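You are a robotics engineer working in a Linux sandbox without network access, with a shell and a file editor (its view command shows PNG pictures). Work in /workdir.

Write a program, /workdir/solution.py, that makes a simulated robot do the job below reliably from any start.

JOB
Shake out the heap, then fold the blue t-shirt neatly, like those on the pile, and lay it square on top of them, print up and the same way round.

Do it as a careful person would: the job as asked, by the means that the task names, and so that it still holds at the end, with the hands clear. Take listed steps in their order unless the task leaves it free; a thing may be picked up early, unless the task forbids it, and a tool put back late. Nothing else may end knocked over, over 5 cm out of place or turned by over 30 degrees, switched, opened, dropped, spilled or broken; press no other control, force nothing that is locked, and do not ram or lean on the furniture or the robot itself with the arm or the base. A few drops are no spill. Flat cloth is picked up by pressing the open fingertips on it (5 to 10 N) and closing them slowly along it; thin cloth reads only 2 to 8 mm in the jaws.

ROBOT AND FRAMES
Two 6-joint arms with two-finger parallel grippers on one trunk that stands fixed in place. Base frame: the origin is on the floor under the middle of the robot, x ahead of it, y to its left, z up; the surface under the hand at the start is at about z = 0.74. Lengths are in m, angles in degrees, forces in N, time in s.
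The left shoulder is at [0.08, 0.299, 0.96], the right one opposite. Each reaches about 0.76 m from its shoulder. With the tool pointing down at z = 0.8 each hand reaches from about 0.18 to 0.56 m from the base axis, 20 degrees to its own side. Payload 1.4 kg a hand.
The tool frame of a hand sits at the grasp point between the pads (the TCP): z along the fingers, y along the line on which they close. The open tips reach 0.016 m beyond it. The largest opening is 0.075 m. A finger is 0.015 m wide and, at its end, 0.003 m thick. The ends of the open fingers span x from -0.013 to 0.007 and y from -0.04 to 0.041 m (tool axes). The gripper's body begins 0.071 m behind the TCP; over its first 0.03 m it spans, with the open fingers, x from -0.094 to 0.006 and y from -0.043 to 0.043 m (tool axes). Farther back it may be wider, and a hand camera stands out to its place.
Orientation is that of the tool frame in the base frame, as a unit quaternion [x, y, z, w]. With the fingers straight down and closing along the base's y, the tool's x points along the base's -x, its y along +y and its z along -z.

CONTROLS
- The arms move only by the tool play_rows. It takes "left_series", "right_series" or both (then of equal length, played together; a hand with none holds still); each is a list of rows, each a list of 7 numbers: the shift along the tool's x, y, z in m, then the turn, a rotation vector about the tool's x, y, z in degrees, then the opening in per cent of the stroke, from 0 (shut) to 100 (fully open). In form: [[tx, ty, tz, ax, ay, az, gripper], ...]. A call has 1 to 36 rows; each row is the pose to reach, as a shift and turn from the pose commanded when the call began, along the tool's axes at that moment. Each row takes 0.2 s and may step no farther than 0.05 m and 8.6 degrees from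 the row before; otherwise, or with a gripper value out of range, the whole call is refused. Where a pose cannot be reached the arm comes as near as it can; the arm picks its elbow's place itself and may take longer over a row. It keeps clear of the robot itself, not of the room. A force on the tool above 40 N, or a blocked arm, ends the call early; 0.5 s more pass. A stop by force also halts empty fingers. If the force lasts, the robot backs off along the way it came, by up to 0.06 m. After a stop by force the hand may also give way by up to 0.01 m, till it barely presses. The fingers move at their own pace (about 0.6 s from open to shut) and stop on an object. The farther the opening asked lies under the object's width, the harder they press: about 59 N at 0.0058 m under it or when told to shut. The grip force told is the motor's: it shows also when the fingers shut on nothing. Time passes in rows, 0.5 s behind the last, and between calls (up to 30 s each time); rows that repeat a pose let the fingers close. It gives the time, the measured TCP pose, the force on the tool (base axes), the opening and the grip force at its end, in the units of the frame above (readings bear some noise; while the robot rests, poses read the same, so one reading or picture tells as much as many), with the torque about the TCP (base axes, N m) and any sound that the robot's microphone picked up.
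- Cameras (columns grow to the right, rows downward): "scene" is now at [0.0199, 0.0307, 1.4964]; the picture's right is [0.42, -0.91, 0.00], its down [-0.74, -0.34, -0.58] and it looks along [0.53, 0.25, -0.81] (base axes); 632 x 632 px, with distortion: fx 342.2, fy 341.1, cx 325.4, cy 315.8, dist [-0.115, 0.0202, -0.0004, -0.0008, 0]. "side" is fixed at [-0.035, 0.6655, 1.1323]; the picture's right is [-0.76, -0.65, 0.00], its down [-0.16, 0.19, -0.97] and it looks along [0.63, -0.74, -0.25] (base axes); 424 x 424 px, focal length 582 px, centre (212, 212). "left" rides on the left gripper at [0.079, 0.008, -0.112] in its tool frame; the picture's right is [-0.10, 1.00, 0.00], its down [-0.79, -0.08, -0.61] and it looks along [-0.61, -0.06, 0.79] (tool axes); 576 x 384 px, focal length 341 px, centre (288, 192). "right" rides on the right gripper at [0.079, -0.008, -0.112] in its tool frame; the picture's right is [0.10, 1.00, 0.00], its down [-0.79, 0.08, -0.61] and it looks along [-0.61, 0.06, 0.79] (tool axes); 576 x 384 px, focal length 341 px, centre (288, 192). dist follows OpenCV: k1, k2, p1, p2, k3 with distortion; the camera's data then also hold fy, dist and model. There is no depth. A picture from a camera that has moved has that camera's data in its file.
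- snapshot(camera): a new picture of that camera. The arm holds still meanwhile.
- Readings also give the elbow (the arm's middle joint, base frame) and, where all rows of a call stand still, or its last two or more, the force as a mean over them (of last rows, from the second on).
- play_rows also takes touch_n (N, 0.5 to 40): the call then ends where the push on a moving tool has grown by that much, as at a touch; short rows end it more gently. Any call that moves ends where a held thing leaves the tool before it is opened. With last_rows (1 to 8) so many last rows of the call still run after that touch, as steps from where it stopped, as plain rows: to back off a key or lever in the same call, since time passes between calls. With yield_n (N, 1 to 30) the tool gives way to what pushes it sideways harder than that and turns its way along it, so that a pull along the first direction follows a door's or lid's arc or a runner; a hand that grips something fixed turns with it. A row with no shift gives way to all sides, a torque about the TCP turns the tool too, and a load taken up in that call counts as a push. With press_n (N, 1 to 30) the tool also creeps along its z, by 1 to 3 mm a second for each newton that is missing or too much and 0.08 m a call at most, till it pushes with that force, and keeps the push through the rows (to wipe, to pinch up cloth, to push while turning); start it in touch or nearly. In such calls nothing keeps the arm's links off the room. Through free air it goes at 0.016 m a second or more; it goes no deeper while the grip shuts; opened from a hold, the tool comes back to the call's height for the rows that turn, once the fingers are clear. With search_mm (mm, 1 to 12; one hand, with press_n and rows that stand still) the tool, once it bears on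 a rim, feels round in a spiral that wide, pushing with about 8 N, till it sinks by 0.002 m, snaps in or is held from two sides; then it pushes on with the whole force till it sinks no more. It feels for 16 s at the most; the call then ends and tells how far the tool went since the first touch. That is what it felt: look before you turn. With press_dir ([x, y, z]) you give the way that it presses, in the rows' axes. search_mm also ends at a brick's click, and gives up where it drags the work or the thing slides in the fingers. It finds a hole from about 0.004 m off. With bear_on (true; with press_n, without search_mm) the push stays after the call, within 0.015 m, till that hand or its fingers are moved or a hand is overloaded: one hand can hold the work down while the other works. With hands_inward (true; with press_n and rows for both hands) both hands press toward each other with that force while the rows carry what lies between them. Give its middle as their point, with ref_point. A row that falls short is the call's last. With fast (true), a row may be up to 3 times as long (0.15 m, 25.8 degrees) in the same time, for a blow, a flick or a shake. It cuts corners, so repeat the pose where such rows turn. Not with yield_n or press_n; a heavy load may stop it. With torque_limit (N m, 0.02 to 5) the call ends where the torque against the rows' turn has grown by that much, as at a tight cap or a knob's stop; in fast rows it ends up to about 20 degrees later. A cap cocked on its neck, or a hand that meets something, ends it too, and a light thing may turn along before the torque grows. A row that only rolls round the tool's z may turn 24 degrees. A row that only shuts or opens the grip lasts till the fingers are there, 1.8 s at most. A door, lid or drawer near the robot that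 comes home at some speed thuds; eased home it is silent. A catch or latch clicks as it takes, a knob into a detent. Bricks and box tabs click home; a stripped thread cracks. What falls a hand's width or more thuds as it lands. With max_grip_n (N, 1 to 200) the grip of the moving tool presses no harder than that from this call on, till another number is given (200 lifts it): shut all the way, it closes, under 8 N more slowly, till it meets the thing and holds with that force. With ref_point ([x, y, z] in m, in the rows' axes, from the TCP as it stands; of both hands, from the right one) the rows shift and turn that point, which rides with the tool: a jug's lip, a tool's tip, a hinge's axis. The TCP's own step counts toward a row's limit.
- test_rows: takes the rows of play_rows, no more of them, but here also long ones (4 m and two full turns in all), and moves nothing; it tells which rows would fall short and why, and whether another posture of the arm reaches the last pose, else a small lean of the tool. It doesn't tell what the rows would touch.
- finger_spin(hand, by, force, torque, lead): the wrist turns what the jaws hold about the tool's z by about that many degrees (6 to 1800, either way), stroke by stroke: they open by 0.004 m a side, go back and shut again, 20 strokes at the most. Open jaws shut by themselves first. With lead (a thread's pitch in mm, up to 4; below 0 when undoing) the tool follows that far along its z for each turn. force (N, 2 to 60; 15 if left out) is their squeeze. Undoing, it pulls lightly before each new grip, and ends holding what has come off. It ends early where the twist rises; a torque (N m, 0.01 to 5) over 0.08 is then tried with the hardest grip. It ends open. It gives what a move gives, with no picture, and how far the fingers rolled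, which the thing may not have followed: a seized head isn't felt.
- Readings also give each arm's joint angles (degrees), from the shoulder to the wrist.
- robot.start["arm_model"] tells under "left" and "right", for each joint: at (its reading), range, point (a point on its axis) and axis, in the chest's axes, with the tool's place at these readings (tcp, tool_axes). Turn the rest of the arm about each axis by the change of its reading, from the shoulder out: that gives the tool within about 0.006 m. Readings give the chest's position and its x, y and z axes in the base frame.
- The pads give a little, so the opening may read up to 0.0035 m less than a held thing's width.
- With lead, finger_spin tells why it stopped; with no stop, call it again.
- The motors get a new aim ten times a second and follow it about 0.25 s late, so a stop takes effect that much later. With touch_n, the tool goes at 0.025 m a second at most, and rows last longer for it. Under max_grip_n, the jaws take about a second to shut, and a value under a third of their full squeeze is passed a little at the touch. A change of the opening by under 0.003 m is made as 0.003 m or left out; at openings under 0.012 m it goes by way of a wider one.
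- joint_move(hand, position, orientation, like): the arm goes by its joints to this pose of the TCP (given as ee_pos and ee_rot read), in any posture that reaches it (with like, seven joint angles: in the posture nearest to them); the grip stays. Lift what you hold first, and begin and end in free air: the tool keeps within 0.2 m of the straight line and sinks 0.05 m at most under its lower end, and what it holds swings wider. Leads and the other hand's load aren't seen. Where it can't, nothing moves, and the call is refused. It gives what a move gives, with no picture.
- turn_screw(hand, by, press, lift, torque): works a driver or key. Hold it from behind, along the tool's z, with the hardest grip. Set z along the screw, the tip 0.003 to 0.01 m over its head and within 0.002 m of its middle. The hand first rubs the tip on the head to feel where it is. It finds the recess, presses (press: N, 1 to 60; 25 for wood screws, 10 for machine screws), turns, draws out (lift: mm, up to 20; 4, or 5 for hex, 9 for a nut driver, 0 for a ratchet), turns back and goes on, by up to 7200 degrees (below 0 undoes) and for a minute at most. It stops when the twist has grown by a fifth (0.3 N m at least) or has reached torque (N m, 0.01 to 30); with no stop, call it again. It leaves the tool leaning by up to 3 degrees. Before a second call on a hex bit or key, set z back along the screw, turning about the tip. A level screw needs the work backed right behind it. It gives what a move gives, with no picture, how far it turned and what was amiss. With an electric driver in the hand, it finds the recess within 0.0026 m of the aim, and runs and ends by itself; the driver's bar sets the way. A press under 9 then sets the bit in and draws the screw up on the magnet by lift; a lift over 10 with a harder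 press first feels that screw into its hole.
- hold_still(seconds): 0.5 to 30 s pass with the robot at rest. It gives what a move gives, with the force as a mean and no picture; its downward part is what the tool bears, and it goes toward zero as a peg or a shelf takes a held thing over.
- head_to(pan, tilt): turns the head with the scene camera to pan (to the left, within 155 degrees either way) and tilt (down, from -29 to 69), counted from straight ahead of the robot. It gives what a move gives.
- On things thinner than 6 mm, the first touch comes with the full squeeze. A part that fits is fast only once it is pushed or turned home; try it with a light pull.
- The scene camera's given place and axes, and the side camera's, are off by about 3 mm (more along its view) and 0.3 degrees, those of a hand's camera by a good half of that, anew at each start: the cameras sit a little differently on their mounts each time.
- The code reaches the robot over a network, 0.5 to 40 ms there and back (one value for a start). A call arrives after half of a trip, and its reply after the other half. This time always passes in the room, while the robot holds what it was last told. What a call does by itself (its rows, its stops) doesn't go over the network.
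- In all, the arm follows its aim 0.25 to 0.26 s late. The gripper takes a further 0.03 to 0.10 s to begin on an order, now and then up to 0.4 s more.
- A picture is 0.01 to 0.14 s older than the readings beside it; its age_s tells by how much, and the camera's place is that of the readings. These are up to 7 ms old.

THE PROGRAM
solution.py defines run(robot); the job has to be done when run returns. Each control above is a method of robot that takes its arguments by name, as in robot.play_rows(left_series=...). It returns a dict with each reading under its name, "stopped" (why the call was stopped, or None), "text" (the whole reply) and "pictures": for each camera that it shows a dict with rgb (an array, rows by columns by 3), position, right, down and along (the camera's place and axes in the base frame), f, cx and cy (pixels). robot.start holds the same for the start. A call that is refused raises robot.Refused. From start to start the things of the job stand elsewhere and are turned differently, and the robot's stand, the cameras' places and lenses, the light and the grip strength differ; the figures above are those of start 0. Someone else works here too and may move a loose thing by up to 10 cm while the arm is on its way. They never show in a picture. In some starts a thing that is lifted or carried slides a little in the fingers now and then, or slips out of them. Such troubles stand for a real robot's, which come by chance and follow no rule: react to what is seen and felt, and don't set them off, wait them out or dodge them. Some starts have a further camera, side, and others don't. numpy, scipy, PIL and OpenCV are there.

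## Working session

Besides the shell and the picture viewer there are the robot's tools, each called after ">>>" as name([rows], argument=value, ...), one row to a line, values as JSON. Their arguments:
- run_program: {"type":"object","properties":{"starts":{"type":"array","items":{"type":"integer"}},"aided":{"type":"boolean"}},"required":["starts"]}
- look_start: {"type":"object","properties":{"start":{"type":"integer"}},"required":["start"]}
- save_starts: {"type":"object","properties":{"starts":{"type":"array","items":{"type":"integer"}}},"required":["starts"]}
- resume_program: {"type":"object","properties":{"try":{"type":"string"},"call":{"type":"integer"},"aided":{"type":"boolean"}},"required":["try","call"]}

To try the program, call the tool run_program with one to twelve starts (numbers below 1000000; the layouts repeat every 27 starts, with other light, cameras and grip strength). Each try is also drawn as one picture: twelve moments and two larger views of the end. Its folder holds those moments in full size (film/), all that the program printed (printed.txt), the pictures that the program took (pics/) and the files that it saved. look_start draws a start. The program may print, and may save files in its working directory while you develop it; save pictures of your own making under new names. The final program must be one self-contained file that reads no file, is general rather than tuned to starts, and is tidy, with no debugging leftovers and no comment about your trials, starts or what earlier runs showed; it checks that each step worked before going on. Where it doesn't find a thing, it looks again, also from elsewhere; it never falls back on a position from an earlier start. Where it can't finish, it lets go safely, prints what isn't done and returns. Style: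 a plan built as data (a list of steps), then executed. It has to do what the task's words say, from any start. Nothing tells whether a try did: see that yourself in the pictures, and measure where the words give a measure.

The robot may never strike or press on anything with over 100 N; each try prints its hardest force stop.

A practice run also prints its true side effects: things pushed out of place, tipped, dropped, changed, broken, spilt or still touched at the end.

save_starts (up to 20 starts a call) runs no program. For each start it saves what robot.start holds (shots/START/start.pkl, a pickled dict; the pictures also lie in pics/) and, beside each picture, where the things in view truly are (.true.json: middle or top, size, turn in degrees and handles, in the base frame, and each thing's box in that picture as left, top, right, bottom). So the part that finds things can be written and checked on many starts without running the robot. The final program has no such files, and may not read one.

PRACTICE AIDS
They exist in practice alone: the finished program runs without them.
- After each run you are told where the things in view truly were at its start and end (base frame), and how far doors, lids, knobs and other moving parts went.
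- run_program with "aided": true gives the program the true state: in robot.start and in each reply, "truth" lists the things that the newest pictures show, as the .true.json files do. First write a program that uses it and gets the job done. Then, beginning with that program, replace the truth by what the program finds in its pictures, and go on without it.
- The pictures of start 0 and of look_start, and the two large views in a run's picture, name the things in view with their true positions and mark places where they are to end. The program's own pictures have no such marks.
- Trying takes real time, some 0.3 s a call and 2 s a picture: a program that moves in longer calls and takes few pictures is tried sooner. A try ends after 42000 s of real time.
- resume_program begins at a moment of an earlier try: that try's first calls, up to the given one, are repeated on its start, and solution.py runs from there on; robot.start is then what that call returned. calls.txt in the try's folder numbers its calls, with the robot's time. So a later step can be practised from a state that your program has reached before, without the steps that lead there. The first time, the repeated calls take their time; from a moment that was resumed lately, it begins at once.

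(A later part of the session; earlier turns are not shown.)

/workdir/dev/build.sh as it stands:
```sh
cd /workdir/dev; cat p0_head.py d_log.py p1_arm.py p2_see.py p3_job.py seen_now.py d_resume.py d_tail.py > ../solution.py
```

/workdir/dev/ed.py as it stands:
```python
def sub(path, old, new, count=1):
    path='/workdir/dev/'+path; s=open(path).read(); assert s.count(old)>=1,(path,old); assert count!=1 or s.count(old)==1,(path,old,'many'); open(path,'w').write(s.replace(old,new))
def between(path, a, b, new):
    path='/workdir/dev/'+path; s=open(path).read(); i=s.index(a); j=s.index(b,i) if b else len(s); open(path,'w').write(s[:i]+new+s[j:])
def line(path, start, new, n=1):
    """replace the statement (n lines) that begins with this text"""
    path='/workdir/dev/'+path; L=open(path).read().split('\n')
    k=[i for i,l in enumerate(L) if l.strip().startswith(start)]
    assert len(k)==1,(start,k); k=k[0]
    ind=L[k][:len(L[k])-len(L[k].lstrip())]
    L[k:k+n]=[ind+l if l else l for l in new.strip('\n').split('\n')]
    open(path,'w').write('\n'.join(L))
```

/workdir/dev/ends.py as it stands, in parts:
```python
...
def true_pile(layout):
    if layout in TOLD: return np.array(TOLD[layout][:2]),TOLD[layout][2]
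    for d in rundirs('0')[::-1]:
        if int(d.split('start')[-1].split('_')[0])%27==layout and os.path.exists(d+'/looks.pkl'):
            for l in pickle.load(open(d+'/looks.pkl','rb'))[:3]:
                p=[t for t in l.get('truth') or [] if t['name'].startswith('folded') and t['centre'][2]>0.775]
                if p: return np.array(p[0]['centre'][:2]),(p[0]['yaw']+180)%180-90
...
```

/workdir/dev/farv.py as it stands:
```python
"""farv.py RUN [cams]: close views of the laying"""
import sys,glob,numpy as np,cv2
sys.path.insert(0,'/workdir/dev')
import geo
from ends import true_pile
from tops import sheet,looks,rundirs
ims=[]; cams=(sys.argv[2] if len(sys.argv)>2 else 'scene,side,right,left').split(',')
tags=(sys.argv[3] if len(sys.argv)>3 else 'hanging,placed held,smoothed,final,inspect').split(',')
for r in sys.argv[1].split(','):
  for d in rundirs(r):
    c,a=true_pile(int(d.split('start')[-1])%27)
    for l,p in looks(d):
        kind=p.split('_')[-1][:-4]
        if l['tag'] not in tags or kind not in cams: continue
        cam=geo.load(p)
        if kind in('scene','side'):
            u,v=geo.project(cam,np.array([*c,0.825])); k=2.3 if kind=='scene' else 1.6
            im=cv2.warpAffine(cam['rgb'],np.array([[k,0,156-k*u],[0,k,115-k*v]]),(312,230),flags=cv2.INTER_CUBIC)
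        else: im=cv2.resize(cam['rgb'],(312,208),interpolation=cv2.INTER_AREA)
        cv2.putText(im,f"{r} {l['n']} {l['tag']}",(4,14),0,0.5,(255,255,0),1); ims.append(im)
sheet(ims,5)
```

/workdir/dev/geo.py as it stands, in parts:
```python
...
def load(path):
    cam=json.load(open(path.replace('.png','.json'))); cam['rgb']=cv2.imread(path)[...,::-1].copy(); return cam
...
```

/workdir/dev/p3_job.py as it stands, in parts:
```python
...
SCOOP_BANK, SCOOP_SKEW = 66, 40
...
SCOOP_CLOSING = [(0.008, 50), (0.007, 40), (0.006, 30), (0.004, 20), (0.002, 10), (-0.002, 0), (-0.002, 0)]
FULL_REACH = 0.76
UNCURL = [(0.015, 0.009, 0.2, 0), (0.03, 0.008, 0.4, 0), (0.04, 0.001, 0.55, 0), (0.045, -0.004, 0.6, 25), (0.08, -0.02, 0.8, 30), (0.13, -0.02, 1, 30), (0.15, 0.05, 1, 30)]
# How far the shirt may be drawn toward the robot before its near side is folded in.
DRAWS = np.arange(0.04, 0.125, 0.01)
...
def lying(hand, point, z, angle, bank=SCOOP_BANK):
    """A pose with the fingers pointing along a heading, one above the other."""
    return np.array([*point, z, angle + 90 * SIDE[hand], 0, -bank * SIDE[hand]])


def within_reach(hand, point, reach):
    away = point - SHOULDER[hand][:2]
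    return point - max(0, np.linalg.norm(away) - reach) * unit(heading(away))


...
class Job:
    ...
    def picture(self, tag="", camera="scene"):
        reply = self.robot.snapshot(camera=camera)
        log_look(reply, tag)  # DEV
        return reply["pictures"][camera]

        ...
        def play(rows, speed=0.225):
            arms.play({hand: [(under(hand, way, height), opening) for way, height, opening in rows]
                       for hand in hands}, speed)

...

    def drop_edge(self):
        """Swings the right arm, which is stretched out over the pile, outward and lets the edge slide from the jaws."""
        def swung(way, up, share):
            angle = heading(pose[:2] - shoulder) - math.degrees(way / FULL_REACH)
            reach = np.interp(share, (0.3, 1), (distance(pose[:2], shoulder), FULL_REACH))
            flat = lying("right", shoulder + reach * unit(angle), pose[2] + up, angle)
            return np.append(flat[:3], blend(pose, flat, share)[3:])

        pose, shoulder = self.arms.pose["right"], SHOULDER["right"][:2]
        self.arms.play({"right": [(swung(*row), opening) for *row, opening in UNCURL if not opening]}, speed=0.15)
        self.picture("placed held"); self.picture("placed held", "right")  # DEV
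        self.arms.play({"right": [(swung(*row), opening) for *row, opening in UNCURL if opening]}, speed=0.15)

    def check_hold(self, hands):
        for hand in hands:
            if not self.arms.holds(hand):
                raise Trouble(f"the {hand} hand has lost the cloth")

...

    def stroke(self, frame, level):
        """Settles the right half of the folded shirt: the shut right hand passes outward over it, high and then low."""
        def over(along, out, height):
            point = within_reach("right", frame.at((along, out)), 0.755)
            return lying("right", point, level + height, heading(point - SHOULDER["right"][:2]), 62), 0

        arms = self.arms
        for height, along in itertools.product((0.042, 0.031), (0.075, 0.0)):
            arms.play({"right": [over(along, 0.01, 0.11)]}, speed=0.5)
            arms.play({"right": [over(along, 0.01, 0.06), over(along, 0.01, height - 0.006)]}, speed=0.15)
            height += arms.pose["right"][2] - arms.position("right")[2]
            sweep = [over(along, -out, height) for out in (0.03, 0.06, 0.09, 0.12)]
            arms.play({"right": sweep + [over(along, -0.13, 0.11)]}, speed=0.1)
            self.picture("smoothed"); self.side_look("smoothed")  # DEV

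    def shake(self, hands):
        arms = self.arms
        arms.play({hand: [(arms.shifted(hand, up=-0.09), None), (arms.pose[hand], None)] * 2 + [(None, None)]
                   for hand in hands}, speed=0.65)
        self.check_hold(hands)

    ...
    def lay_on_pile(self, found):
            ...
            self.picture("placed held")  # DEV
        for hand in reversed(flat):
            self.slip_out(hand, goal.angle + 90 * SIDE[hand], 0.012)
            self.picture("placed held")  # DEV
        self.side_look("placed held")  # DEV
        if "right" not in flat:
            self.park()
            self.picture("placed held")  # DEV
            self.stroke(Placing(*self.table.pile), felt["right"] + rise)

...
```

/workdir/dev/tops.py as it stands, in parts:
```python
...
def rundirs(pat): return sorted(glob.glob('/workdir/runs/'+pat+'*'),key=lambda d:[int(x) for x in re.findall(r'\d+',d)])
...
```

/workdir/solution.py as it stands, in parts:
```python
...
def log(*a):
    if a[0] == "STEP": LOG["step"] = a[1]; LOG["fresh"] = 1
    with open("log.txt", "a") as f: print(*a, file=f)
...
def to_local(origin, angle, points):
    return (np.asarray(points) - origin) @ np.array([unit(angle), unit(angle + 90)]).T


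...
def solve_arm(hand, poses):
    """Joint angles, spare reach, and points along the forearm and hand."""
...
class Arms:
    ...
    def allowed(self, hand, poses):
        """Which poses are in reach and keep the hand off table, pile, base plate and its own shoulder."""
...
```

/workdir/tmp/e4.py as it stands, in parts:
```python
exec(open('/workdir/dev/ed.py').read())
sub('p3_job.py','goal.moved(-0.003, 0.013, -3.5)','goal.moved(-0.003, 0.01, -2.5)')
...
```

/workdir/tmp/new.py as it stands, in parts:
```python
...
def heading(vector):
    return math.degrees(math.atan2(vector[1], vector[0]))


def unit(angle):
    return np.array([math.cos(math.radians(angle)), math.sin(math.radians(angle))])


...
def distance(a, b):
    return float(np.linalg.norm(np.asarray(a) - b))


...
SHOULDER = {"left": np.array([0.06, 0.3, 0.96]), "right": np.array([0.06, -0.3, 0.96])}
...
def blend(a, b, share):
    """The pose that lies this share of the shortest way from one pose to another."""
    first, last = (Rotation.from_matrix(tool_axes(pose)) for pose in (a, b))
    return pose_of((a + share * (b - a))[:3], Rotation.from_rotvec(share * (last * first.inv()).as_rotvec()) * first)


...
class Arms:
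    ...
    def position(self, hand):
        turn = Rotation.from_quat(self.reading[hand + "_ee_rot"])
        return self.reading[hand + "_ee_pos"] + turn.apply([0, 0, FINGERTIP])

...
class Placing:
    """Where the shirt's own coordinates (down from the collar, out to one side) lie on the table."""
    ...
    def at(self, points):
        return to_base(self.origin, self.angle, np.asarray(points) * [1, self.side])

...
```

View /workdir/tmp/a.jpg

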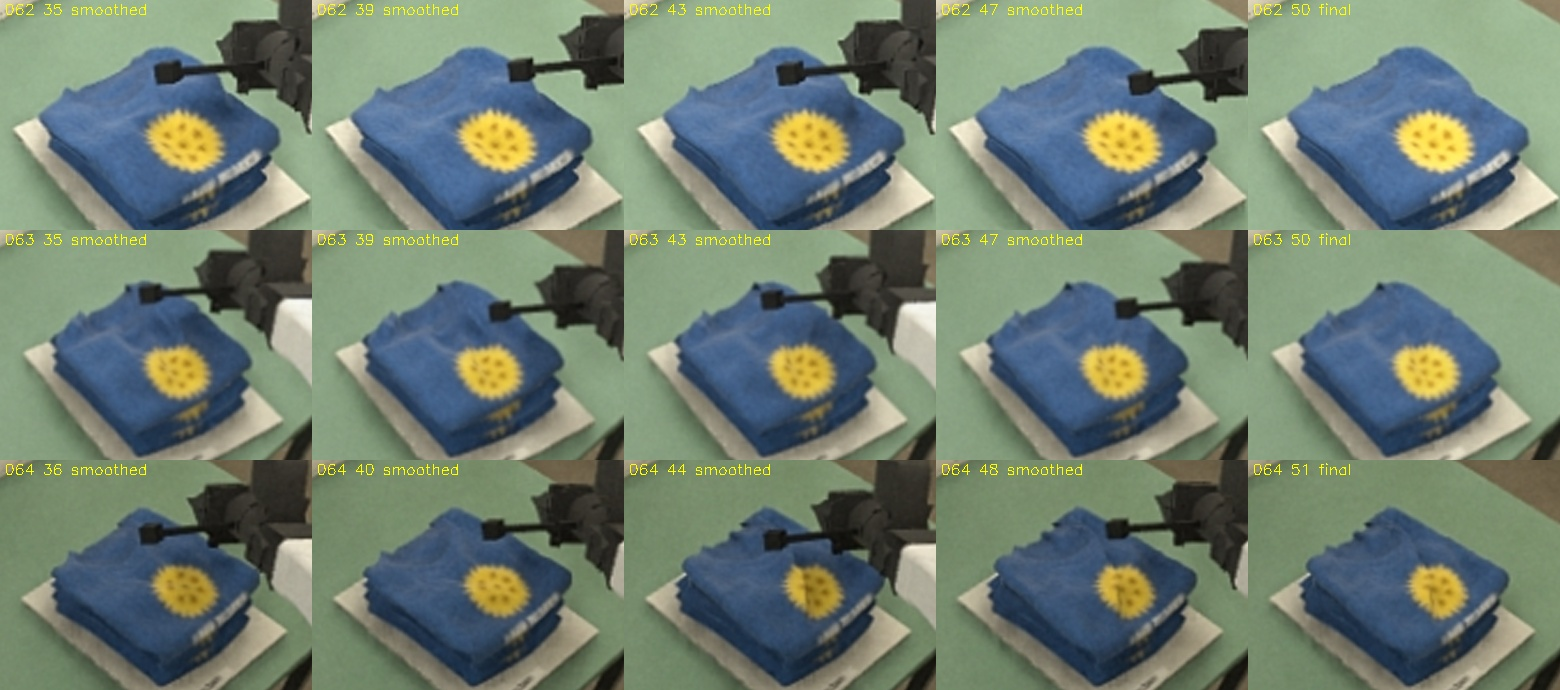

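```bash
cd /workdir && cp dev/p3_job.py dev/p3_064_old.py && cat > tmp/e.py <<'E'
exec(open('/workdir/dev/ed.py').read())
between('p3_job.py','FULL_REACH = 0.76','# How far the shirt may be drawn','''# Waypoints that lay a curled edge out flat: way to the right, rise, share of the hand's turn, and opening.
UNCURLING = [(0.015, 0.009, 0.2, 0), (0.03, 0.008, 0.4, 0), (0.044, -0.003, 0.6, 0), (0.044, -0.003, 0.6, 25),
             (0.08, -0.02, 0.8, 30), (0.13, -0.02, 1, 30), (0.15, 0.05, 1, 30)]
''')
sub('p3_job.py','''def within_reach(hand, point, reach):''','''def swung_right(point, way, reach, z, bank=SCOOP_BANK):
    """A lying pose of the right hand, stretched toward a point and swung on about its shoulder by some way."""
    angle = heading(point - SHOULDER["right"][:2]) - math.degrees(way / reach)
    return lying("right", SHOULDER["right"][:2] + reach * unit(angle), z, angle, bank)


def within_reach(hand, point, reach):''')
between('p3_job.py','    def drop_edge(self):','    def check_hold','''    def drop_edge(self):
        """Swings the right arm, stretched out over the pile, outward and lets the edge slide from its fingers."""
        def uncurled(way, up, share, opening):
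            reach = np.interp(share, (0.3, 1), (distance(pose[:2], SHOULDER["right"][:2]), 0.76))
            flat = swung_right(pose[:2], way, reach, pose[2] + up)
            return np.append(flat[:3], blend(pose, flat, share)[3:]), opening

        pose = self.arms.pose["right"]
        self.arms.play({"right": [uncurled(*row) for row in UNCURLING]}, speed=0.15)

''')
between('p3_job.py','    def stroke(self, frame, level):','    def shake(self','''    def stroke(self, point, level):
        """Settles the folded shirt around a point: the shut right hand swings outward over it, high and then low."""
        def over(way, height):
            return swung_right(point, way, min(0.738, distance(point, SHOULDER["right"][:2])), level + height, 56), 0

        arms = self.arms
        for height in (0.042, 0.031):
            arms.play({"right": [over(-0.05, 0.11)]}, speed=0.5)
            arms.play({"right": [over(-0.05, 0.06), over(-0.05, height - 0.006)]}, speed=0.15)
            height += arms.pose["right"][2] - arms.position("right")[2]
            arms.play({"right": [over(way, height) for way in (-0.035, 0, 0.035, 0.07)]}, speed=0.1)
            arms.play({"right": [over(0.08, 0.11)]})
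            self.picture("smoothed")  # DEV

''')
sub('p3_job.py','self.stroke(Placing(*self.table.pile), felt["right"] + rise)','self.stroke(Placing(*self.table.pile).at((0.015, -0.06)), felt["right"] + rise)')
E
python3 tmp/e.py && sh dev/build.sh && python3 dev/mock2.py 8,15,23 2>&1 | tr '|' '\n' | grep -i "pile\|stack\|trouble\|error\|lay" ; tail -32 tmp/mock/log.txt | cut -c1-150
```

```text
 pile ok 64s cpu0.4 d15 a22 g35 
 LAYOUT 8 flat [0.37 0.45] -72.0 down [0.43 0.43] -68.0 strip [0.36 0.38] -68.0 pile [ 0.72 -0.13] 34
 pile ok 65s cpu0.8 d30 a22 g35 
 LAYOUT 15 flat [0.36 0.46] -72.0 down [0.44 0.43] -70.0 strip [0.36 0.37] -70.0 pile [ 0.74 -0.15] 58
 pile ok 65s cpu0.9 d30 a25 g35 
 LAYOUT 23 flat [0.36 0.46] -72.0 down [0.43 0.45] -68.0 strip [0.36 0.38] -68.0 pile [ 0.73 -0.09] 36
  #331 t=136.0 real=8 rows=3
      r [ 0.763 -0.085  0.789] y-73 t0 b56 err=[0 0 0] F=[0 1 1] w=6.0
      TEXT ['']
  #332 t=138.0 real=8 rows=7
      r [ 0.789 -0.202  0.795] y-82 t0 b56 err=[0 0 0] F=[0 1 1] w=6.0
      TEXT ['']
  #333 t=139.0 real=8 rows=2
      r [ 0.79  -0.212  0.863] y-83 t0 b56 err=[0 0 0] F=[0 1 1] w=6.0
      TEXT ['']
  #334 LOOK smoothed
  #335 t=140.0 real=8 rows=2
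      r [ 0.763 -0.085  0.863] y-73 t0 b56 err=[0 0 0] F=[0 1 1] w=6.0
      TEXT ['']
  #336 t=141.4 real=8 rows=4
      r [ 0.763 -0.085  0.778] y-73 t0 b56 err=[0 0 0] F=[0 1 1] w=6.0
      TEXT ['']
  #337 t=143.4 real=8 rows=7
      r [ 0.789 -0.202  0.784] y-82 t0 b56 err=[0 0 0] F=[0 1 1] w=6.0
      TEXT ['']
  #338 t=144.4 real=8 rows=2
      r [ 0.79  -0.212  0.863] y-83 t0 b56 err=[0 0 0] F=[0 1 1] w=6.0
      TEXT ['']
  #339 LOOK smoothed
  #340 t=148.6 real=8 rows=18
      r [0.418 0.104 0.78 ] y48 t14 b0 err=[0 0 0] F=[0 1 1] w=6.0
      TEXT ['']
  #341 t=150.0 real=8 rows=4
      r [0.41  0.095 0.849] y48 t17 b0 err=[0 0 0] F=[0 1 1] w=37.5
      TEXT ['']
  #342 t=152.2 real=8 rows=8
      r [ 0.17  -0.55   0.965] y-60 t5 b0 err=[0 0 0] F=[0 1 1] w=37.5
      TEXT ['']
```

>>> resume_program(try="059_start310", call=125, aided=true)

```text
start 310: the program ran to its end; ended at 311 s after 57 calls; force stops 0; side effects: none; picture: runs/065_start310/film.png
truly, at the start (base frame, m): blue t-shirt middle [0.383, 0.284, 0.777], its own corners (two of the hem, then the upper outer ends) [[0.423, 0.341, 0.742], [0.412, 0.288, 0.742], [0.312, 0.199, 0.741], [0.348, 0.339, 0.745]], the middle of its top edge [0.355, 0.265, 0.797], 17% lying open
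truly, at the end (base frame, m): blue t-shirt middle [0.726, -0.144, 0.808], its own corners (two of the hem, then the upper outer ends) [[0.75, -0.039, 0.795], [0.808, -0.098, 0.807], [0.724, -0.167, 0.804], [0.758, -0.145, 0.814]], the middle of its top edge [0.823, -0.068, 0.794], 27% lying open
233 s: find the pile and the shirt
235 s: lay it on the pile
The shirt lies folded on the pile.
```

>>> resume_program(try="059_start305", call=105, aided=true)

```text
start 305: the program ran to its end; ended at 261 s after 44 calls; force stops 0; side effects: none; picture: runs/066_start305/film.png
truly, at the start (base frame, m): blue t-shirt middle [0.383, 0.284, 0.777], its own corners (two of the hem, then the upper outer ends) [[0.423, 0.341, 0.742], [0.412, 0.288, 0.742], [0.312, 0.199, 0.741], [0.348, 0.339, 0.745]], the middle of its top edge [0.355, 0.265, 0.797], 17% lying open
truly, at the end (base frame, m): blue t-shirt middle [0.706, -0.128, 0.809], its own corners (two of the hem, then the upper outer ends) [[0.749, -0.024, 0.797], [0.82, -0.098, 0.807], [0.673, -0.17, 0.801], [0.653, -0.101, 0.815]], the middle of its top edge [0.799, -0.064, 0.809], 27% lying open
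200 s: find the pile and the shirt
201 s: lay it on the pile
The shirt lies folded on the pile.
```

```bash
cd /workdir && python3 dev/farv.py 065,066 scene,left 'placed held,smoothed,final,inspect' && python3 dev/judge.py 065 066; for r in 065 066; do grep  "  held {\|  off\|stack" runs/${r}_*/log.txt | cut -c1-200; grep "b56" runs/${r}_*/log.txt; done
```

```text
065_start310
   placed held corners [[-105, -92], [-104, 106], [104, -14], [109, 100]] neck [106  -8] hem [[92, 51], [71, -8]] high 108 mean 27
   placed held corners [[-97, -104], [-96, 99], [96, -34], [108, 89]] neck [113 -16] hem [[90, 41], [78, -19]] high 109 mean 27
   placed held corners [[-97, -112], [-95, 99], [88, -119], [109, 83]] neck [115 -36] hem [[91, 37], [86, -45]] high 63 mean 16
   placed held corners [[-97, -112], [-98, 99], [95, -111], [109, 91]] neck [120 -28] hem [[91, 44], [88, -38]] high 61 mean 16
   smoothed corners [[-99, -111], [-98, 99], [98, -111], [109, 91]] neck [120 -28] hem [[91, 44], [88, -38]] high 52 mean 16
   smoothed corners [[-98, -111], [-98, 99], [100, -111], [109, 91]] neck [120 -28] hem [[91, 44], [88, -38]] high 48 mean 15
   final corners [[-98, -111], [-98, 99], [100, -111], [109, 91]] neck [120 -28] hem [[91, 44], [88, -38]] high 48 mean 15
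066_start305
   placed held corners [[-99, -106], [-99, 100], [112, -22], [104, 99]] neck [105  -2] hem [[97, 55], [80, -15]] high 96 mean 23
   placed held corners [[-97, -109], [-98, 98], [130, -86], [104, 98]] neck [110  -6] hem [[96, 52], [108, -45]] high 43 mean 15
   placed held corners [[-97, -108], [-100, 99], [129, -86], [103, 99]] neck [111  -6] hem [[94, 56], [108, -46]] high 43 mean 16
   smoothed corners [[-97, -108], [-100, 99], [129, -86], [103, 99]] neck [111  -6] hem [[94, 56], [108, -46]] high 43 mean 16
   final corners [[-97, -108], [-100, 99], [129, -86], [103, 99]] neck [111  -6] hem [[94, 56], [108, -46]] high 43 mean 16
  held {'left': array([0.154, 0.068]), 'right': array([ 0.154, -0.066])} sun [ 0.071 -0.003] {'left': 0.7294057276039969, 'right': 0.7525998300390909}
  off [-6. 13.]
  off [-4.  3.]
  stack overhang 0.014 sun 0.0067 added 0.0116 [-0.001 -0.001]
      r [ 0.77  -0.122  0.916] y-82 t0 b56 err=[-3  7 12] F=[-6 -1  0] w=0.0
      r [ 0.77  -0.122  0.842] y-76 t0 b56 err=[-1  1 11] F=[2 1 3] w=0.0
      r [ 0.789 -0.24   0.837] y-85 t0 b56 err=[ 1  0 14] F=[-9  1  3] w=0.0
      r [ 0.79  -0.25   0.916] y-92 t0 b56 err=[ -1  -1 -32] F=[-2 -1 -4] w=0.0
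      r [ 0.77  -0.122  0.916] y-82 t0 b56 err=[ -3   5 -17] F=[-8  1 -2] w=0.0
      r [ 0.77  -0.122  0.831] y-76 t0 b56 err=[ 0  1 13] F=[2 1 3] w=0.0
      r [ 0.789 -0.24   0.824] y-85 t0 b56 err=[ 3  2 17] F=[-10   0   3] w=0.0
      r [ 0.79  -0.25   0.916] y-92 t0 b56 err=[  2   0 -19] F=[-1  0 -2] w=0.0
      r [ 0.79  -0.25   0.916] y-92 t0 b56 err=[  1  -2 -15] F=[ 1  0 -1] w=38.1
  held {'left': array([0.171, 0.077]), 'right': array([ 0.172, -0.077])} sun [0.055 0.004] {'left': 0.7402601435511926, 'right': 0.7428261419550249}
  off [-3. -4.]
  stack overhang 0.000 sun 0.0059 added 0.0091 [-0.003 -0.004]
      r [ 0.748 -0.118  0.906] y-75 t0 b56 err=[-11   6   1] F=[-6  0  0] w=0.0
      r [ 0.748 -0.118  0.832] y-75 t0 b56 err=[-3  7  9] F=[2 1 1] w=0.0
      r [ 0.769 -0.237  0.829] y-85 t0 b56 err=[ 0  3 10] F=[2 0 2] w=0.0
      r [ 0.77  -0.246  0.906] y-86 t0 b56 err=[ -2   5 -28] F=[ 0  1 -2] w=0.0
      r [ 0.748 -0.118  0.906] y-75 t0 b56 err=[ -3   6 -16] F=[ 1  2 -1] w=0.0
      r [ 0.748 -0.118  0.821] y-75 t0 b56 err=[-2  5 13] F=[1 1 3] w=0.0
      r [ 0.769 -0.237  0.813] y-85 t0 b56 err=[ 3  3 16] F=[3 0 2] w=0.0
      r [ 0.77  -0.246  0.906] y-86 t0 b56 err=[  2   7 -14] F=[-1  0 -2] w=0.0
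      r [ 0.77  -0.246  0.906] y-86 t0 b56 err=[  0   6 -13] F=[ 2  0 -2] w=38.2
```

View /workdir/tmp/a.jpg

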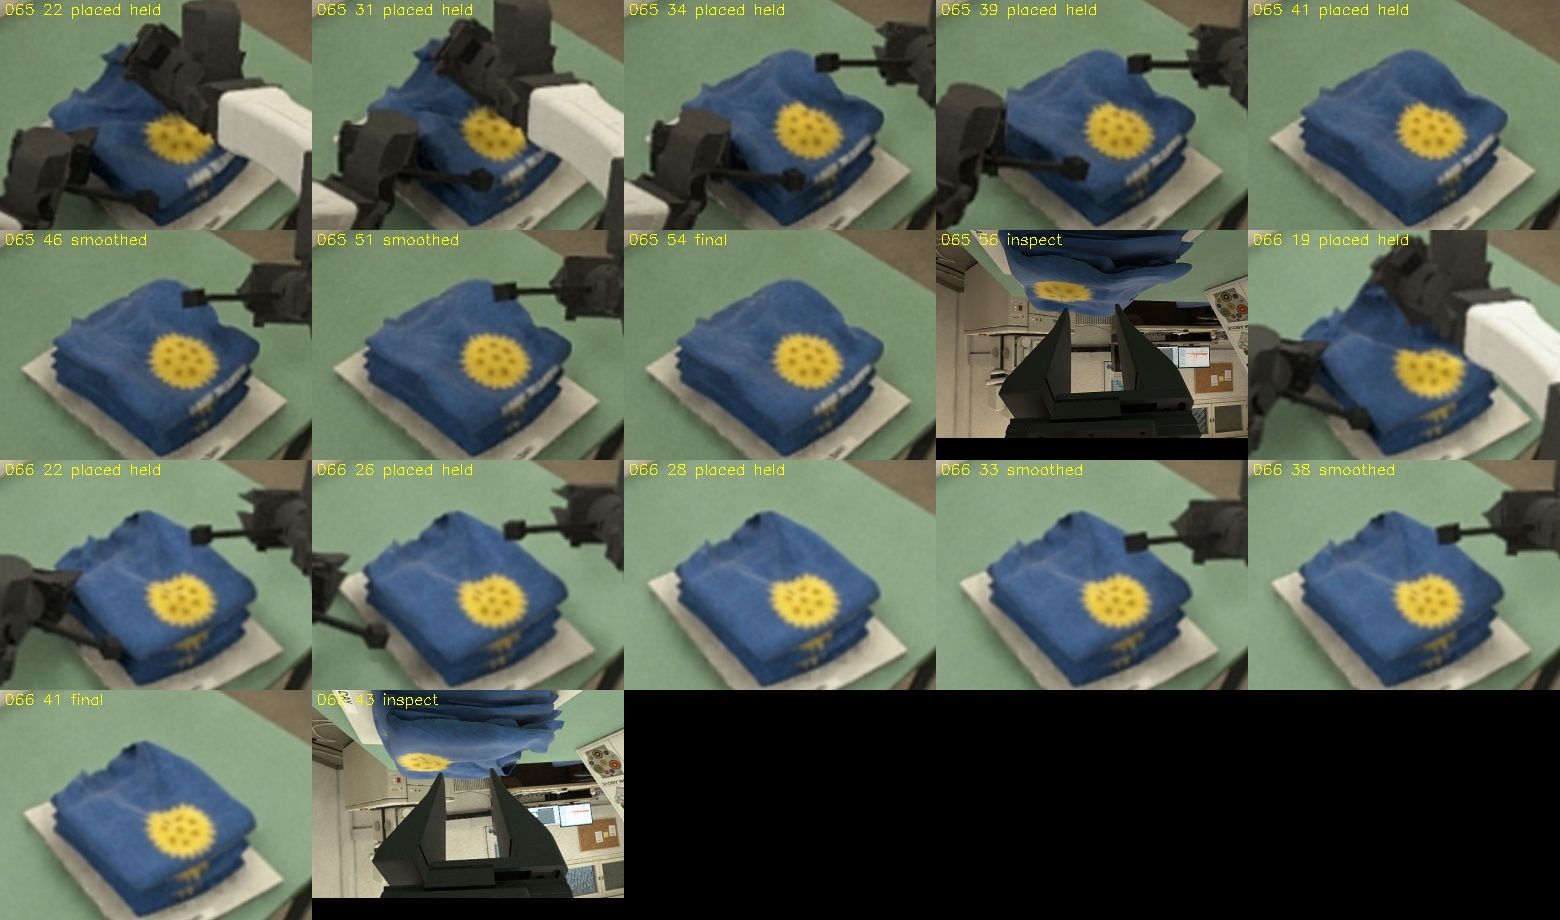

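```bash
cd /workdir && cat > dev/rel.py <<'E'
"""rel.py RUNS: hands in the true pile's frame around the release"""
import sys,os,pickle,numpy as np
sys.path.insert(0,'/workdir/dev')
from ends import true_pile
from tops import rundirs
os.chdir('/workdir/tmp/mock')
g={}; exec(open('/workdir/solution.py').read(),g)
np.set_printoptions(precision=3,suppress=True,linewidth=200)
for r in sys.argv[1:]:
  for d in rundirs(r):
    c,a=true_pile(int(d.split('start')[-1])%27); M=pickle.load(open(d+'/moves.pkl','rb'))
    k=[i for i,m in enumerate(M) if list(m['rows'][0])==['right'] and m['rows'][0]['right'][0]>0.7 and m['rows'][0]['right'][6]==0][0]
    own=lambda p:np.append(g['to_local'](np.array(c),a,p[:2]),p[2]-0.793).__mul__(1000).round().astype(int)
    def tip(r,h): return np.array(r[h+'_ee_pos'])+g['Rotation'].from_quat(r[h+'_ee_rot']).apply([0,0,0.016])
    print(d.split('/')[-1],[l[:90] for l in open(d+'/log.txt') if l.startswith('  held')][-1])
    print('   before: left',own(tip(M[k-1]['r'],'left')),'right',own(tip(M[k-1]['r'],'right')))
    for row in M[k]['rows'][:24:2]: p=row['right']; print('     ',own(p),p[3:].round(),'spare',g['solve_arm']('right',p[None,:6])[1])
E
python3 dev/rel.py 062 065 066
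```

```text
062_start320   held {'left': array([0.162, 0.08 ]), 'right': array([ 0.161, -0.07 ])} sun [ 0.075 -0.00
   before: left [45 80 15] right [ 32 -29  74]
      [ 31 -31  67] [ 37.  61. -21.   0.] spare [0.01]
      [ 28 -38  72] [ 31.  64. -10.   0.] spare [0.01]
      [ 26 -45  74] [24. 66.  1.  0.] spare [0.01]
      [ 25 -52  73] [18. 66. 12.  0.] spare [0.01]
      [ 25 -60  71] [12. 65. 23.  0.] spare [0.01]
      [ 26 -67  66] [ 5. 64. 34.  0.] spare [0.011]
065_start310   held {'left': array([0.154, 0.068]), 'right': array([ 0.154, -0.066])} sun [ 0.071 -0.00
   before: left [48 48 10] right [ 39 -35  80]
      [ 37 -43  75] [ 40.  62. -33.   0.] spare [0.024]
      [ 33 -49  79] [ 32.  66. -21.   0.] spare [0.023]
      [ 29 -56  81] [23. 67. -9.  0.] spare [0.019]
      [ 27 -63  81] [14. 65.  4.  0.] spare [0.01]
      [ 25 -71  78] [ 7. 65. 16.  0.] spare [0.009]
      [ 24 -78  72] [ 3. 66. 28.  0.] spare [0.014]
      [ 23 -82  70] [ 1. 66. 34. 25.] spare [0.016]
      [ 17 -95  63] [-10.  60.  43.  27.] spare [0.012]
      [  11 -108   56] [-20.  53.  52.  29.] spare [0.012]
      [   5 -119   53] [-32.  45.  58.  30.] spare [0.011]
      [   0 -127   53] [-44.  35.  59.  30.] spare [0.007]
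      [  -3 -132   53] [-56.  30.  60.  30.] spare [0.01]
066_start305   held {'left': array([0.171, 0.077]), 'right': array([ 0.172, -0.077])} sun [0.055 0.004]
   before: left [70 78 18] right [ 56 -31  71]
      [ 57 -32  65] [ 36.  61. -22.   0.] spare [0.012]
      [ 54 -39  70] [ 29.  64. -11.   0.] spare [0.011]
      [ 52 -47  75] [23. 66. -0.  0.] spare [0.011]
      [ 51 -54  82] [17. 66. 11.  0.] spare [0.01]
      [ 51 -62  79] [10. 66. 24.  0.] spare [0.01]
      [ 52 -69  66] [ 3. 63. 37.  0.] spare [0.011]
      [ 52 -73  60] [-1. 62. 44. 25.] spare [0.014]
      [ 48 -87  53] [-12.  56.  50.  27.] spare [0.011]
      [  45 -101   46] [-23.  49.  55.  29.] spare [0.01]
      [  42 -113   43] [-34.  41.  59.  30.] spare [0.008]
      [  39 -120   43] [-45.  34.  60.  30.] spare [0.009]
      [  37 -127   43] [-57.  27.  61.  30.] spare [0.01]
```

```bash
cd /workdir && cat dev/ends.py && python3 dev/ends.py '06[1-6]' 
```

```text
"""ends.py RUN: the last scene picture of each try from above, in the true pile's frame (collar up)"""
import sys,pickle,glob,os,math,numpy as np,cv2
sys.path.insert(0,'/workdir/dev')
import geo
from tops import rundirs,sheet
TOLD={0:(0.491,-0.302,4),2:(0.433,-0.323,-23),3:(0.489,-0.269,11),4:(0.394,-0.323,0),5:(0.4,-0.281,-2),9:(0.409,-0.285,-9),11:(0.44,-0.288,9),15:(0.73,-0.143,59)}
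def true_pile(layout):
    if layout in TOLD: return np.array(TOLD[layout][:2]),TOLD[layout][2]
    for d in rundirs('0')[::-1]:
        if int(d.split('start')[-1].split('_')[0])%27==layout and os.path.exists(d+'/looks.pkl'):
            for l in pickle.load(open(d+'/looks.pkl','rb'))[:3]:
                p=[t for t in l.get('truth') or [] if t['name'].startswith('folded') and t['centre'][2]>0.775]
                if p: return np.array(p[0]['centre'][:2]),(p[0]['yaw']+180)%180-90
def view(cam,c,a,z,res=0.001,half=0.19):
    u=np.arange(half,-half,-res); U,V=np.meshgrid(u,u,indexing='ij'); a=math.radians(a)
    P=np.stack([c[0]+U*math.cos(a)-V*math.sin(a),c[1]+U*math.sin(a)+V*math.cos(a),np.full_like(U,z)],-1)
    uv=geo.project(cam,P).astype(np.float32); return cv2.remap(cam['rgb'],uv[...,0],uv[...,1],cv2.INTER_CUBIC)
if __name__=='__main__':
    ims=[]
    for d in rundirs(sys.argv[1]):
        st=int(d.split('start')[-1]); c,a=true_pile(st%27); print(st,st%27,c.round(3),round(a))
        cam=geo.load(sorted(glob.glob(d+'/pics/*_scene.png'))[-1]); im=view(cam,c,a,0.815)
        for m,col in((0,(0,255,0)),(25,(255,0,0)),(-25,(255,128,0))): cv2.rectangle(im,(190-107-m,190-122-m),(190+107+m,190+122+m),col,1)
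        cv2.putText(im,str(st),(4,18),0,0.6,(255,255,0),2); ims.append(im)
    sheet(ims,4)
320 23 [ 0.723 -0.091] 37
320 23 [ 0.723 -0.091] 37
305 8 [ 0.707 -0.126] 35
310 13 [ 0.719 -0.136] 46
310 13 [ 0.719 -0.136] 46
305 8 [ 0.707 -0.126] 35
```

View /workdir/tmp/a.jpg

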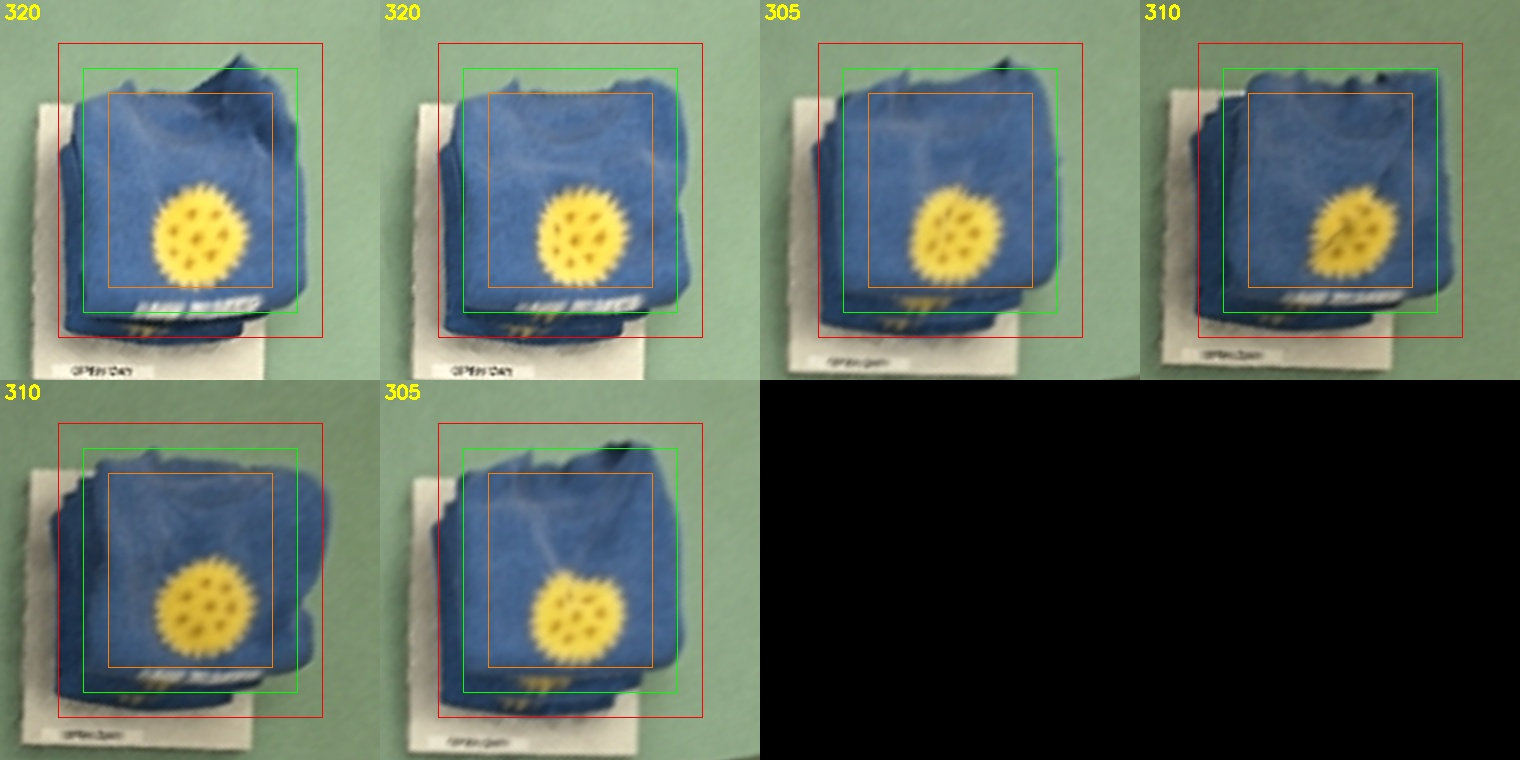

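```bash
cd /workdir && cat > tmp/e.py <<'E'
exec(open('/workdir/dev/ed.py').read())
line('p3_job.py','UNCURLING =','''UNCURLING = [(0.015, 0.009, 0.2, 0), (0.032, 0.007, 0.45, 0), (0.032, 0.007, 0.45, 20), (0.05, -0.004, 0.6, 25),
             (0.08, -0.02, 0.8, 30), (0.13, -0.02, 1, 30), (0.15, 0.05, 1, 30)]''',2)
sub('p3_job.py','for height in (0.042, 0.031):','for height in (0.039, 0.026):')
E
python3 tmp/e.py && sh dev/build.sh && grep -n -A2 "^UNCURLING" solution.py; grep -n "lay it on\|snapshot" runs/059_start312/printed.txt
```

```text
736:UNCURLING = [(0.015, 0.009, 0.2, 0), (0.032, 0.007, 0.45, 0), (0.032, 0.007, 0.45, 20), (0.05, -0.004, 0.6, 25),
737-             (0.08, -0.02, 0.8, 30), (0.13, -0.02, 1, 30), (0.15, 0.05, 1, 30)]
738-# How far the shirt may be drawn toward the robot before its near side is folded in.
19:403 s: lay it on the pile
31:708 s: lay it on the pile
```

>>> resume_program(try="059_start310", call=125, aided=true)

```text
start 310: the program ran to its end; ended at 301 s after 45 calls; force stops 0; side effects: none; picture: runs/067_start310/film.png
truly, at the start (base frame, m): blue t-shirt middle [0.383, 0.284, 0.777], its own corners (two of the hem, then the upper outer ends) [[0.423, 0.341, 0.742], [0.412, 0.288, 0.742], [0.312, 0.199, 0.741], [0.348, 0.339, 0.745]], the middle of its top edge [0.355, 0.265, 0.797], 17% lying open
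truly, at the end (base frame, m): blue t-shirt middle [0.721, -0.148, 0.808], its own corners (two of the hem, then the upper outer ends) [[0.759, -0.031, 0.795], [0.799, -0.102, 0.815], [0.719, -0.178, 0.805], [0.733, -0.156, 0.815]], the middle of its top edge [0.809, -0.072, 0.797], 27% lying open
233 s: find the pile and the shirt
235 s: lay it on the pile
The shirt lies folded on the pile.
```

>>> resume_program(try="059_start320", call=104, aided=true)

```text
start 320: the program ran to its end; ended at 252 s after 44 calls; force stops 0; side effects: none; picture: runs/068_start320/film.png
truly, at the start (base frame, m): blue t-shirt middle [0.383, 0.284, 0.777], its own corners (two of the hem, then the upper outer ends) [[0.423, 0.341, 0.742], [0.412, 0.288, 0.742], [0.312, 0.199, 0.741], [0.348, 0.339, 0.745]], the middle of its top edge [0.355, 0.265, 0.797], 17% lying open
truly, at the end (base frame, m): blue t-shirt middle [0.717, -0.095, 0.808], its own corners (two of the hem, then the upper outer ends) [[0.763, 0.006, 0.8], [0.823, -0.072, 0.806], [0.725, -0.114, 0.798], [0.746, -0.109, 0.817]], the middle of its top edge [0.814, -0.027, 0.795], 27% lying open
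192 s: find the pile and the shirt
194 s: lay it on the pile
The shirt lies folded on the pile.
```

```bash
cd /workdir && python3 dev/farv.py 067,068 scene,left 'placed held,smoothed,final,inspect' && python3 dev/judge.py 067 068; for r in 067 068; do grep  "  held {\|  off\|stack" runs/${r}_*/log.txt | cut -c1-200; done
```

```text
067_start310
   placed held corners [[-103, -94], [-106, 94], [94, -24], [101, 100]] neck [107  -7] hem [[100, 45], [68, -9]] high 106 mean 28
   placed held corners [[-102, -113], [-107, 93], [90, -108], [102, 96]] neck [105 -22] hem [[103, 41], [79, -37]] high 64 mean 17
   placed held corners [[-101, -114], [-107, 92], [93, -105], [104, 97]] neck [107 -20] hem [[103, 43], [79, -35]] high 64 mean 17
   smoothed corners [[-102, -114], [-107, 92], [101, -104], [104, 96]] neck [108 -21] hem [[103, 43], [80, -35]] high 52 mean 16
   smoothed corners [[-102, -114], [-107, 92], [104, -103], [104, 96]] neck [109 -22] hem [[103, 43], [80, -35]] high 45 mean 15
   final corners [[-102, -114], [-107, 92], [104, -103], [104, 96]] neck [109 -22] hem [[103, 43], [80, -35]] high 45 mean 15
068_start320
   placed held corners [[-102, -104], [-105, 108], [84, -30], [102, 106]] neck [107   8] hem [[93, 53], [69, -18]] high 110 mean 25
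   placed held corners [[-104, -106], [-104, 107], [102, -83], [103, 105]] neck [110  -3] hem [[92, 51], [90, -44]] high 43 mean 15
   placed held corners [[-104, -106], [-107, 108], [102, -82], [99, 111]] neck [111   1] hem [[90, 55], [91, -42]] high 43 mean 16
   smoothed corners [[-104, -106], [-107, 108], [102, -82], [99, 111]] neck [111   1] hem [[90, 55], [91, -42]] high 43 mean 16
   smoothed corners [[-104, -106], [-106, 107], [103, -83], [100, 108]] neck [111  -4] hem [[90, 53], [91, -45]] high 43 mean 15
   final corners [[-104, -106], [-106, 107], [103, -83], [100, 108]] neck [111  -4] hem [[90, 53], [91, -45]] high 43 mean 15
  held {'left': array([0.153, 0.077]), 'right': array([ 0.156, -0.065])} sun [ 0.071 -0.003] {'left': 0.7294166681660699, 'right': 0.7525899523593761}
  off [-7.  0.]
  stack overhang 0.011 sun 0.0061 added 0.0109 [-0.007 -0.003]
  held {'left': array([0.16 , 0.078]), 'right': array([ 0.16, -0.07])} sun [ 0.075 -0.003] {'left': 0.7449593860834783, 'right': 0.7447996897113935}
  off [-6.  6.]
  stack overhang 0.011 sun 0.0066 added 0.0080 [-0.007  0.002]
```

View /workdir/tmp/a.jpg

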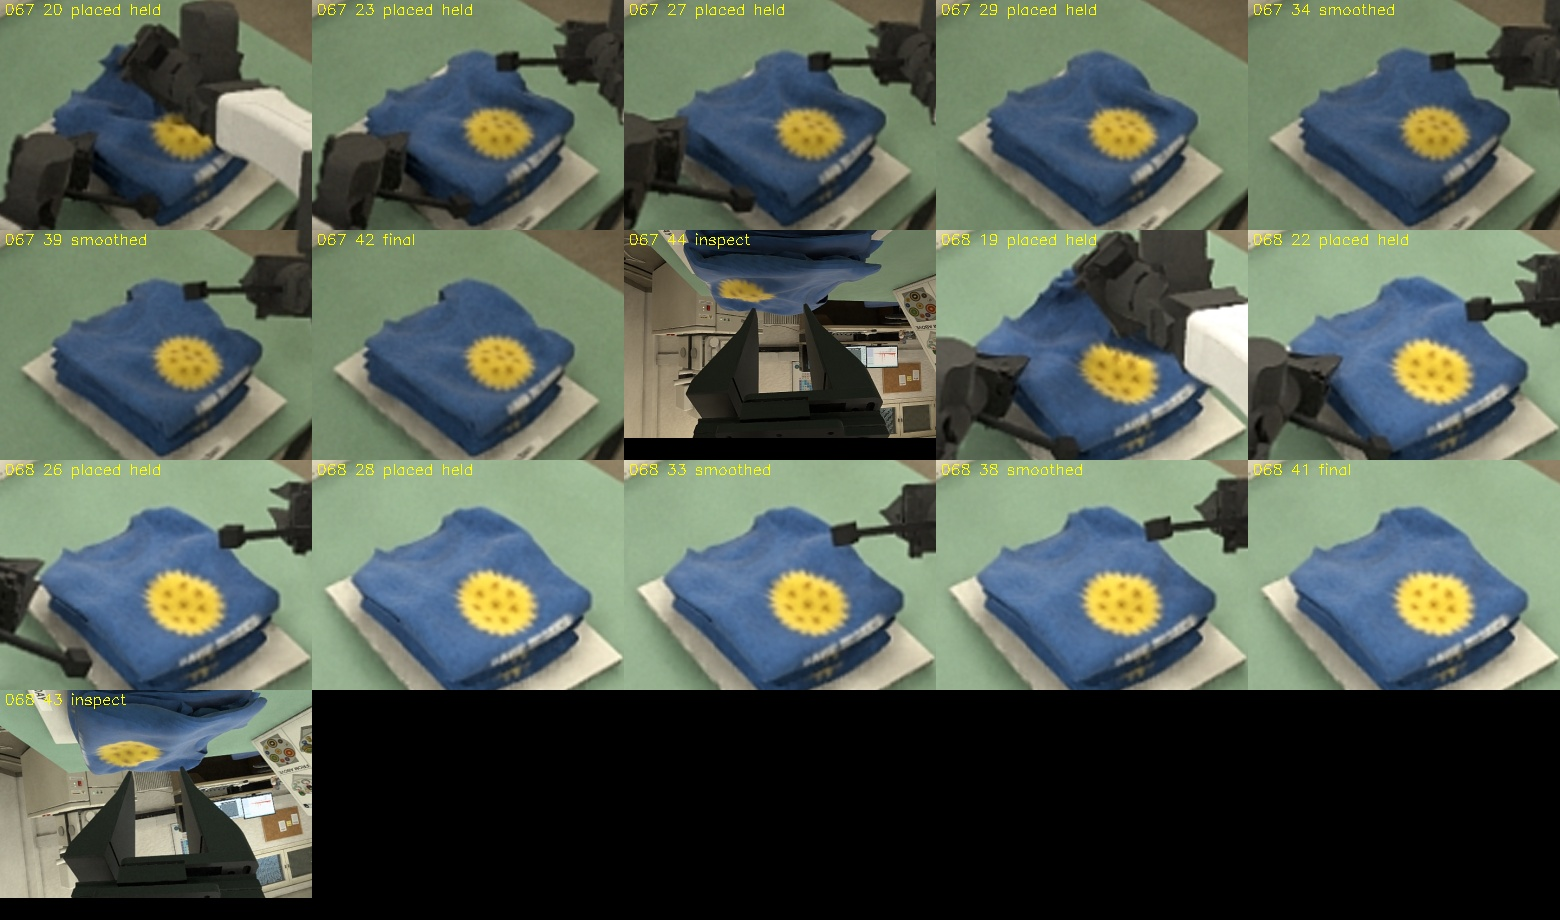

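```bash
cd /workdir && cat > tmp/t.py <<'E'
import numpy as np,os,pickle,glob,sys
sys.path.insert(0,'/workdir/dev')
from ends import true_pile
os.chdir('/workdir/tmp/mock')
g={}; exec(open('/workdir/solution.py').read(),g); globals().update(g)
np.set_printoptions(precision=3,suppress=True,linewidth=200)
class A(Arms):
    def __init__(s,p): s.pile=p
for d in ('067_start310','068_start320','066_start305'):
    a=A(true_pile(int(d[-3:])%27)); M=pickle.load(open(f'/workdir/runs/{d}/moves.pkl','rb'))
    k=[i for i,m in enumerate(M) if list(m['rows'][0])==['right'] and m['rows'][0]['right'][0]>0.7 and m['rows'][0]['right'][6]==0][0]
    pose=[m for m in M[:k] if 'right' in m['rows'][0]][-1]['rows'][-1]['right'][:6]
    print(d,pose,distance(pose[:2],SHOULDER['right'][:2]),solve_arm('right',pose[None])[1])
    for bank in (66,80):
      for way,up,share in [(0.012,0.012,0.2),(0.025,0.018,0.4),(0.036,0.018,0.55),(0.042,0.015,0.6),(0.08,0.0,0.8),(0.13,0.0,1)]:
        best=None
        for reach in np.arange(0.72,0.8,0.002):
            flat=swung_right(pose[:2],way,reach,pose[2]+up,bank); p=np.append(flat[:3],blend(pose,flat,share)[3:])
            if a.allowed('right',p[None])[0]: best=reach,p
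        print('  ',bank,share,best and (round(best[0],3),best[1][3:].round(),(to_local(*a.pile,best[1][:2])*1000).round()))
E
python3 tmp/t.py
```

```text
067_start310 [  0.762  -0.128   0.866  44.333  60.    -37.881] 0.7229625388068387 [0.037]
   66 0.2 (0.75, array([ 29.,  68., -14.]), array([ 52., -50.]))
   66 0.4 (0.75, array([16., 70., 10.]), array([ 45., -61.]))
   66 0.55 (0.752, array([ 6., 68., 29.]), array([ 40., -71.]))
   66 0.6 (0.752, array([ 1., 66., 35.]), array([ 37., -76.]))
   66 0.8 (0.758, array([-25.,  50.,  57.]), array([  19., -110.]))
   66 1 (0.762, array([-86.,   0.,  66.]), array([ -10., -150.]))
   80 0.2 (0.754, array([ 31.,  70., -14.]), array([ 55., -53.]))
   80 0.4 None
   80 0.55 None
   80 0.6 None
   80 0.8 (0.772, array([-4., 71., 63.]), array([  31., -117.]))
   80 1 (0.778, array([-86.,   0.,  80.]), array([   4., -159.]))
068_start320 [  0.764  -0.096   0.858  40.514  60.    -25.578] 0.7333943078555639 [0.013]
   66 0.2 (0.738, array([27., 65., -4.]), array([ 30., -41.]))
   66 0.4 (0.742, array([15., 66., 17.]), array([ 29., -55.]))
   66 0.55 (0.746, array([ 5., 63., 34.]), array([ 28., -66.]))
   66 0.6 (0.748, array([ 0., 62., 39.]), array([ 28., -73.]))
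   66 0.8 (0.756, array([-27.,  45.,  58.]), array([  19., -110.]))
   66 1 (0.762, array([-84.,   0.,  66.]), array([   1., -156.]))
   80 0.2 (0.744, array([29., 68., -4.]), array([ 36., -44.]))
   80 0.4 None
   80 0.55 (0.76, array([14., 73., 36.]), array([ 42., -71.]))
   80 0.6 (0.762, array([11., 73., 42.]), array([ 41., -78.]))
   80 0.8 (0.77, array([-6., 66., 65.]), array([  32., -115.]))
   80 1 (0.776, array([-83.,   0.,  80.]), array([  14., -161.]))
066_start305 [  0.771  -0.116   0.856  39.501  60.    -27.137] 0.734695270607055 [0.014]
   66 0.2 (0.74, array([26., 66., -6.]), array([ 59., -42.]))
   66 0.4 (0.742, array([14., 67., 17.]), array([ 56., -55.]))
   66 0.55 (0.748, array([ 3., 64., 33.]), array([ 57., -67.]))
   66 0.6 (0.748, array([-1., 62., 38.]), array([ 55., -72.]))
   66 0.8 (0.756, array([-28.,  46.,  58.]), array([  46., -109.]))
   66 1 (0.762, array([-85.,   0.,  66.]), array([  28., -156.]))
   80 0.2 None
   80 0.4 None
   80 0.55 None
   80 0.6 None
   80 0.8 (0.77, array([-7., 67., 64.]), array([  60., -114.]))
   80 1 (0.776, array([-85.,   0.,  80.]), array([  42., -161.]))
```

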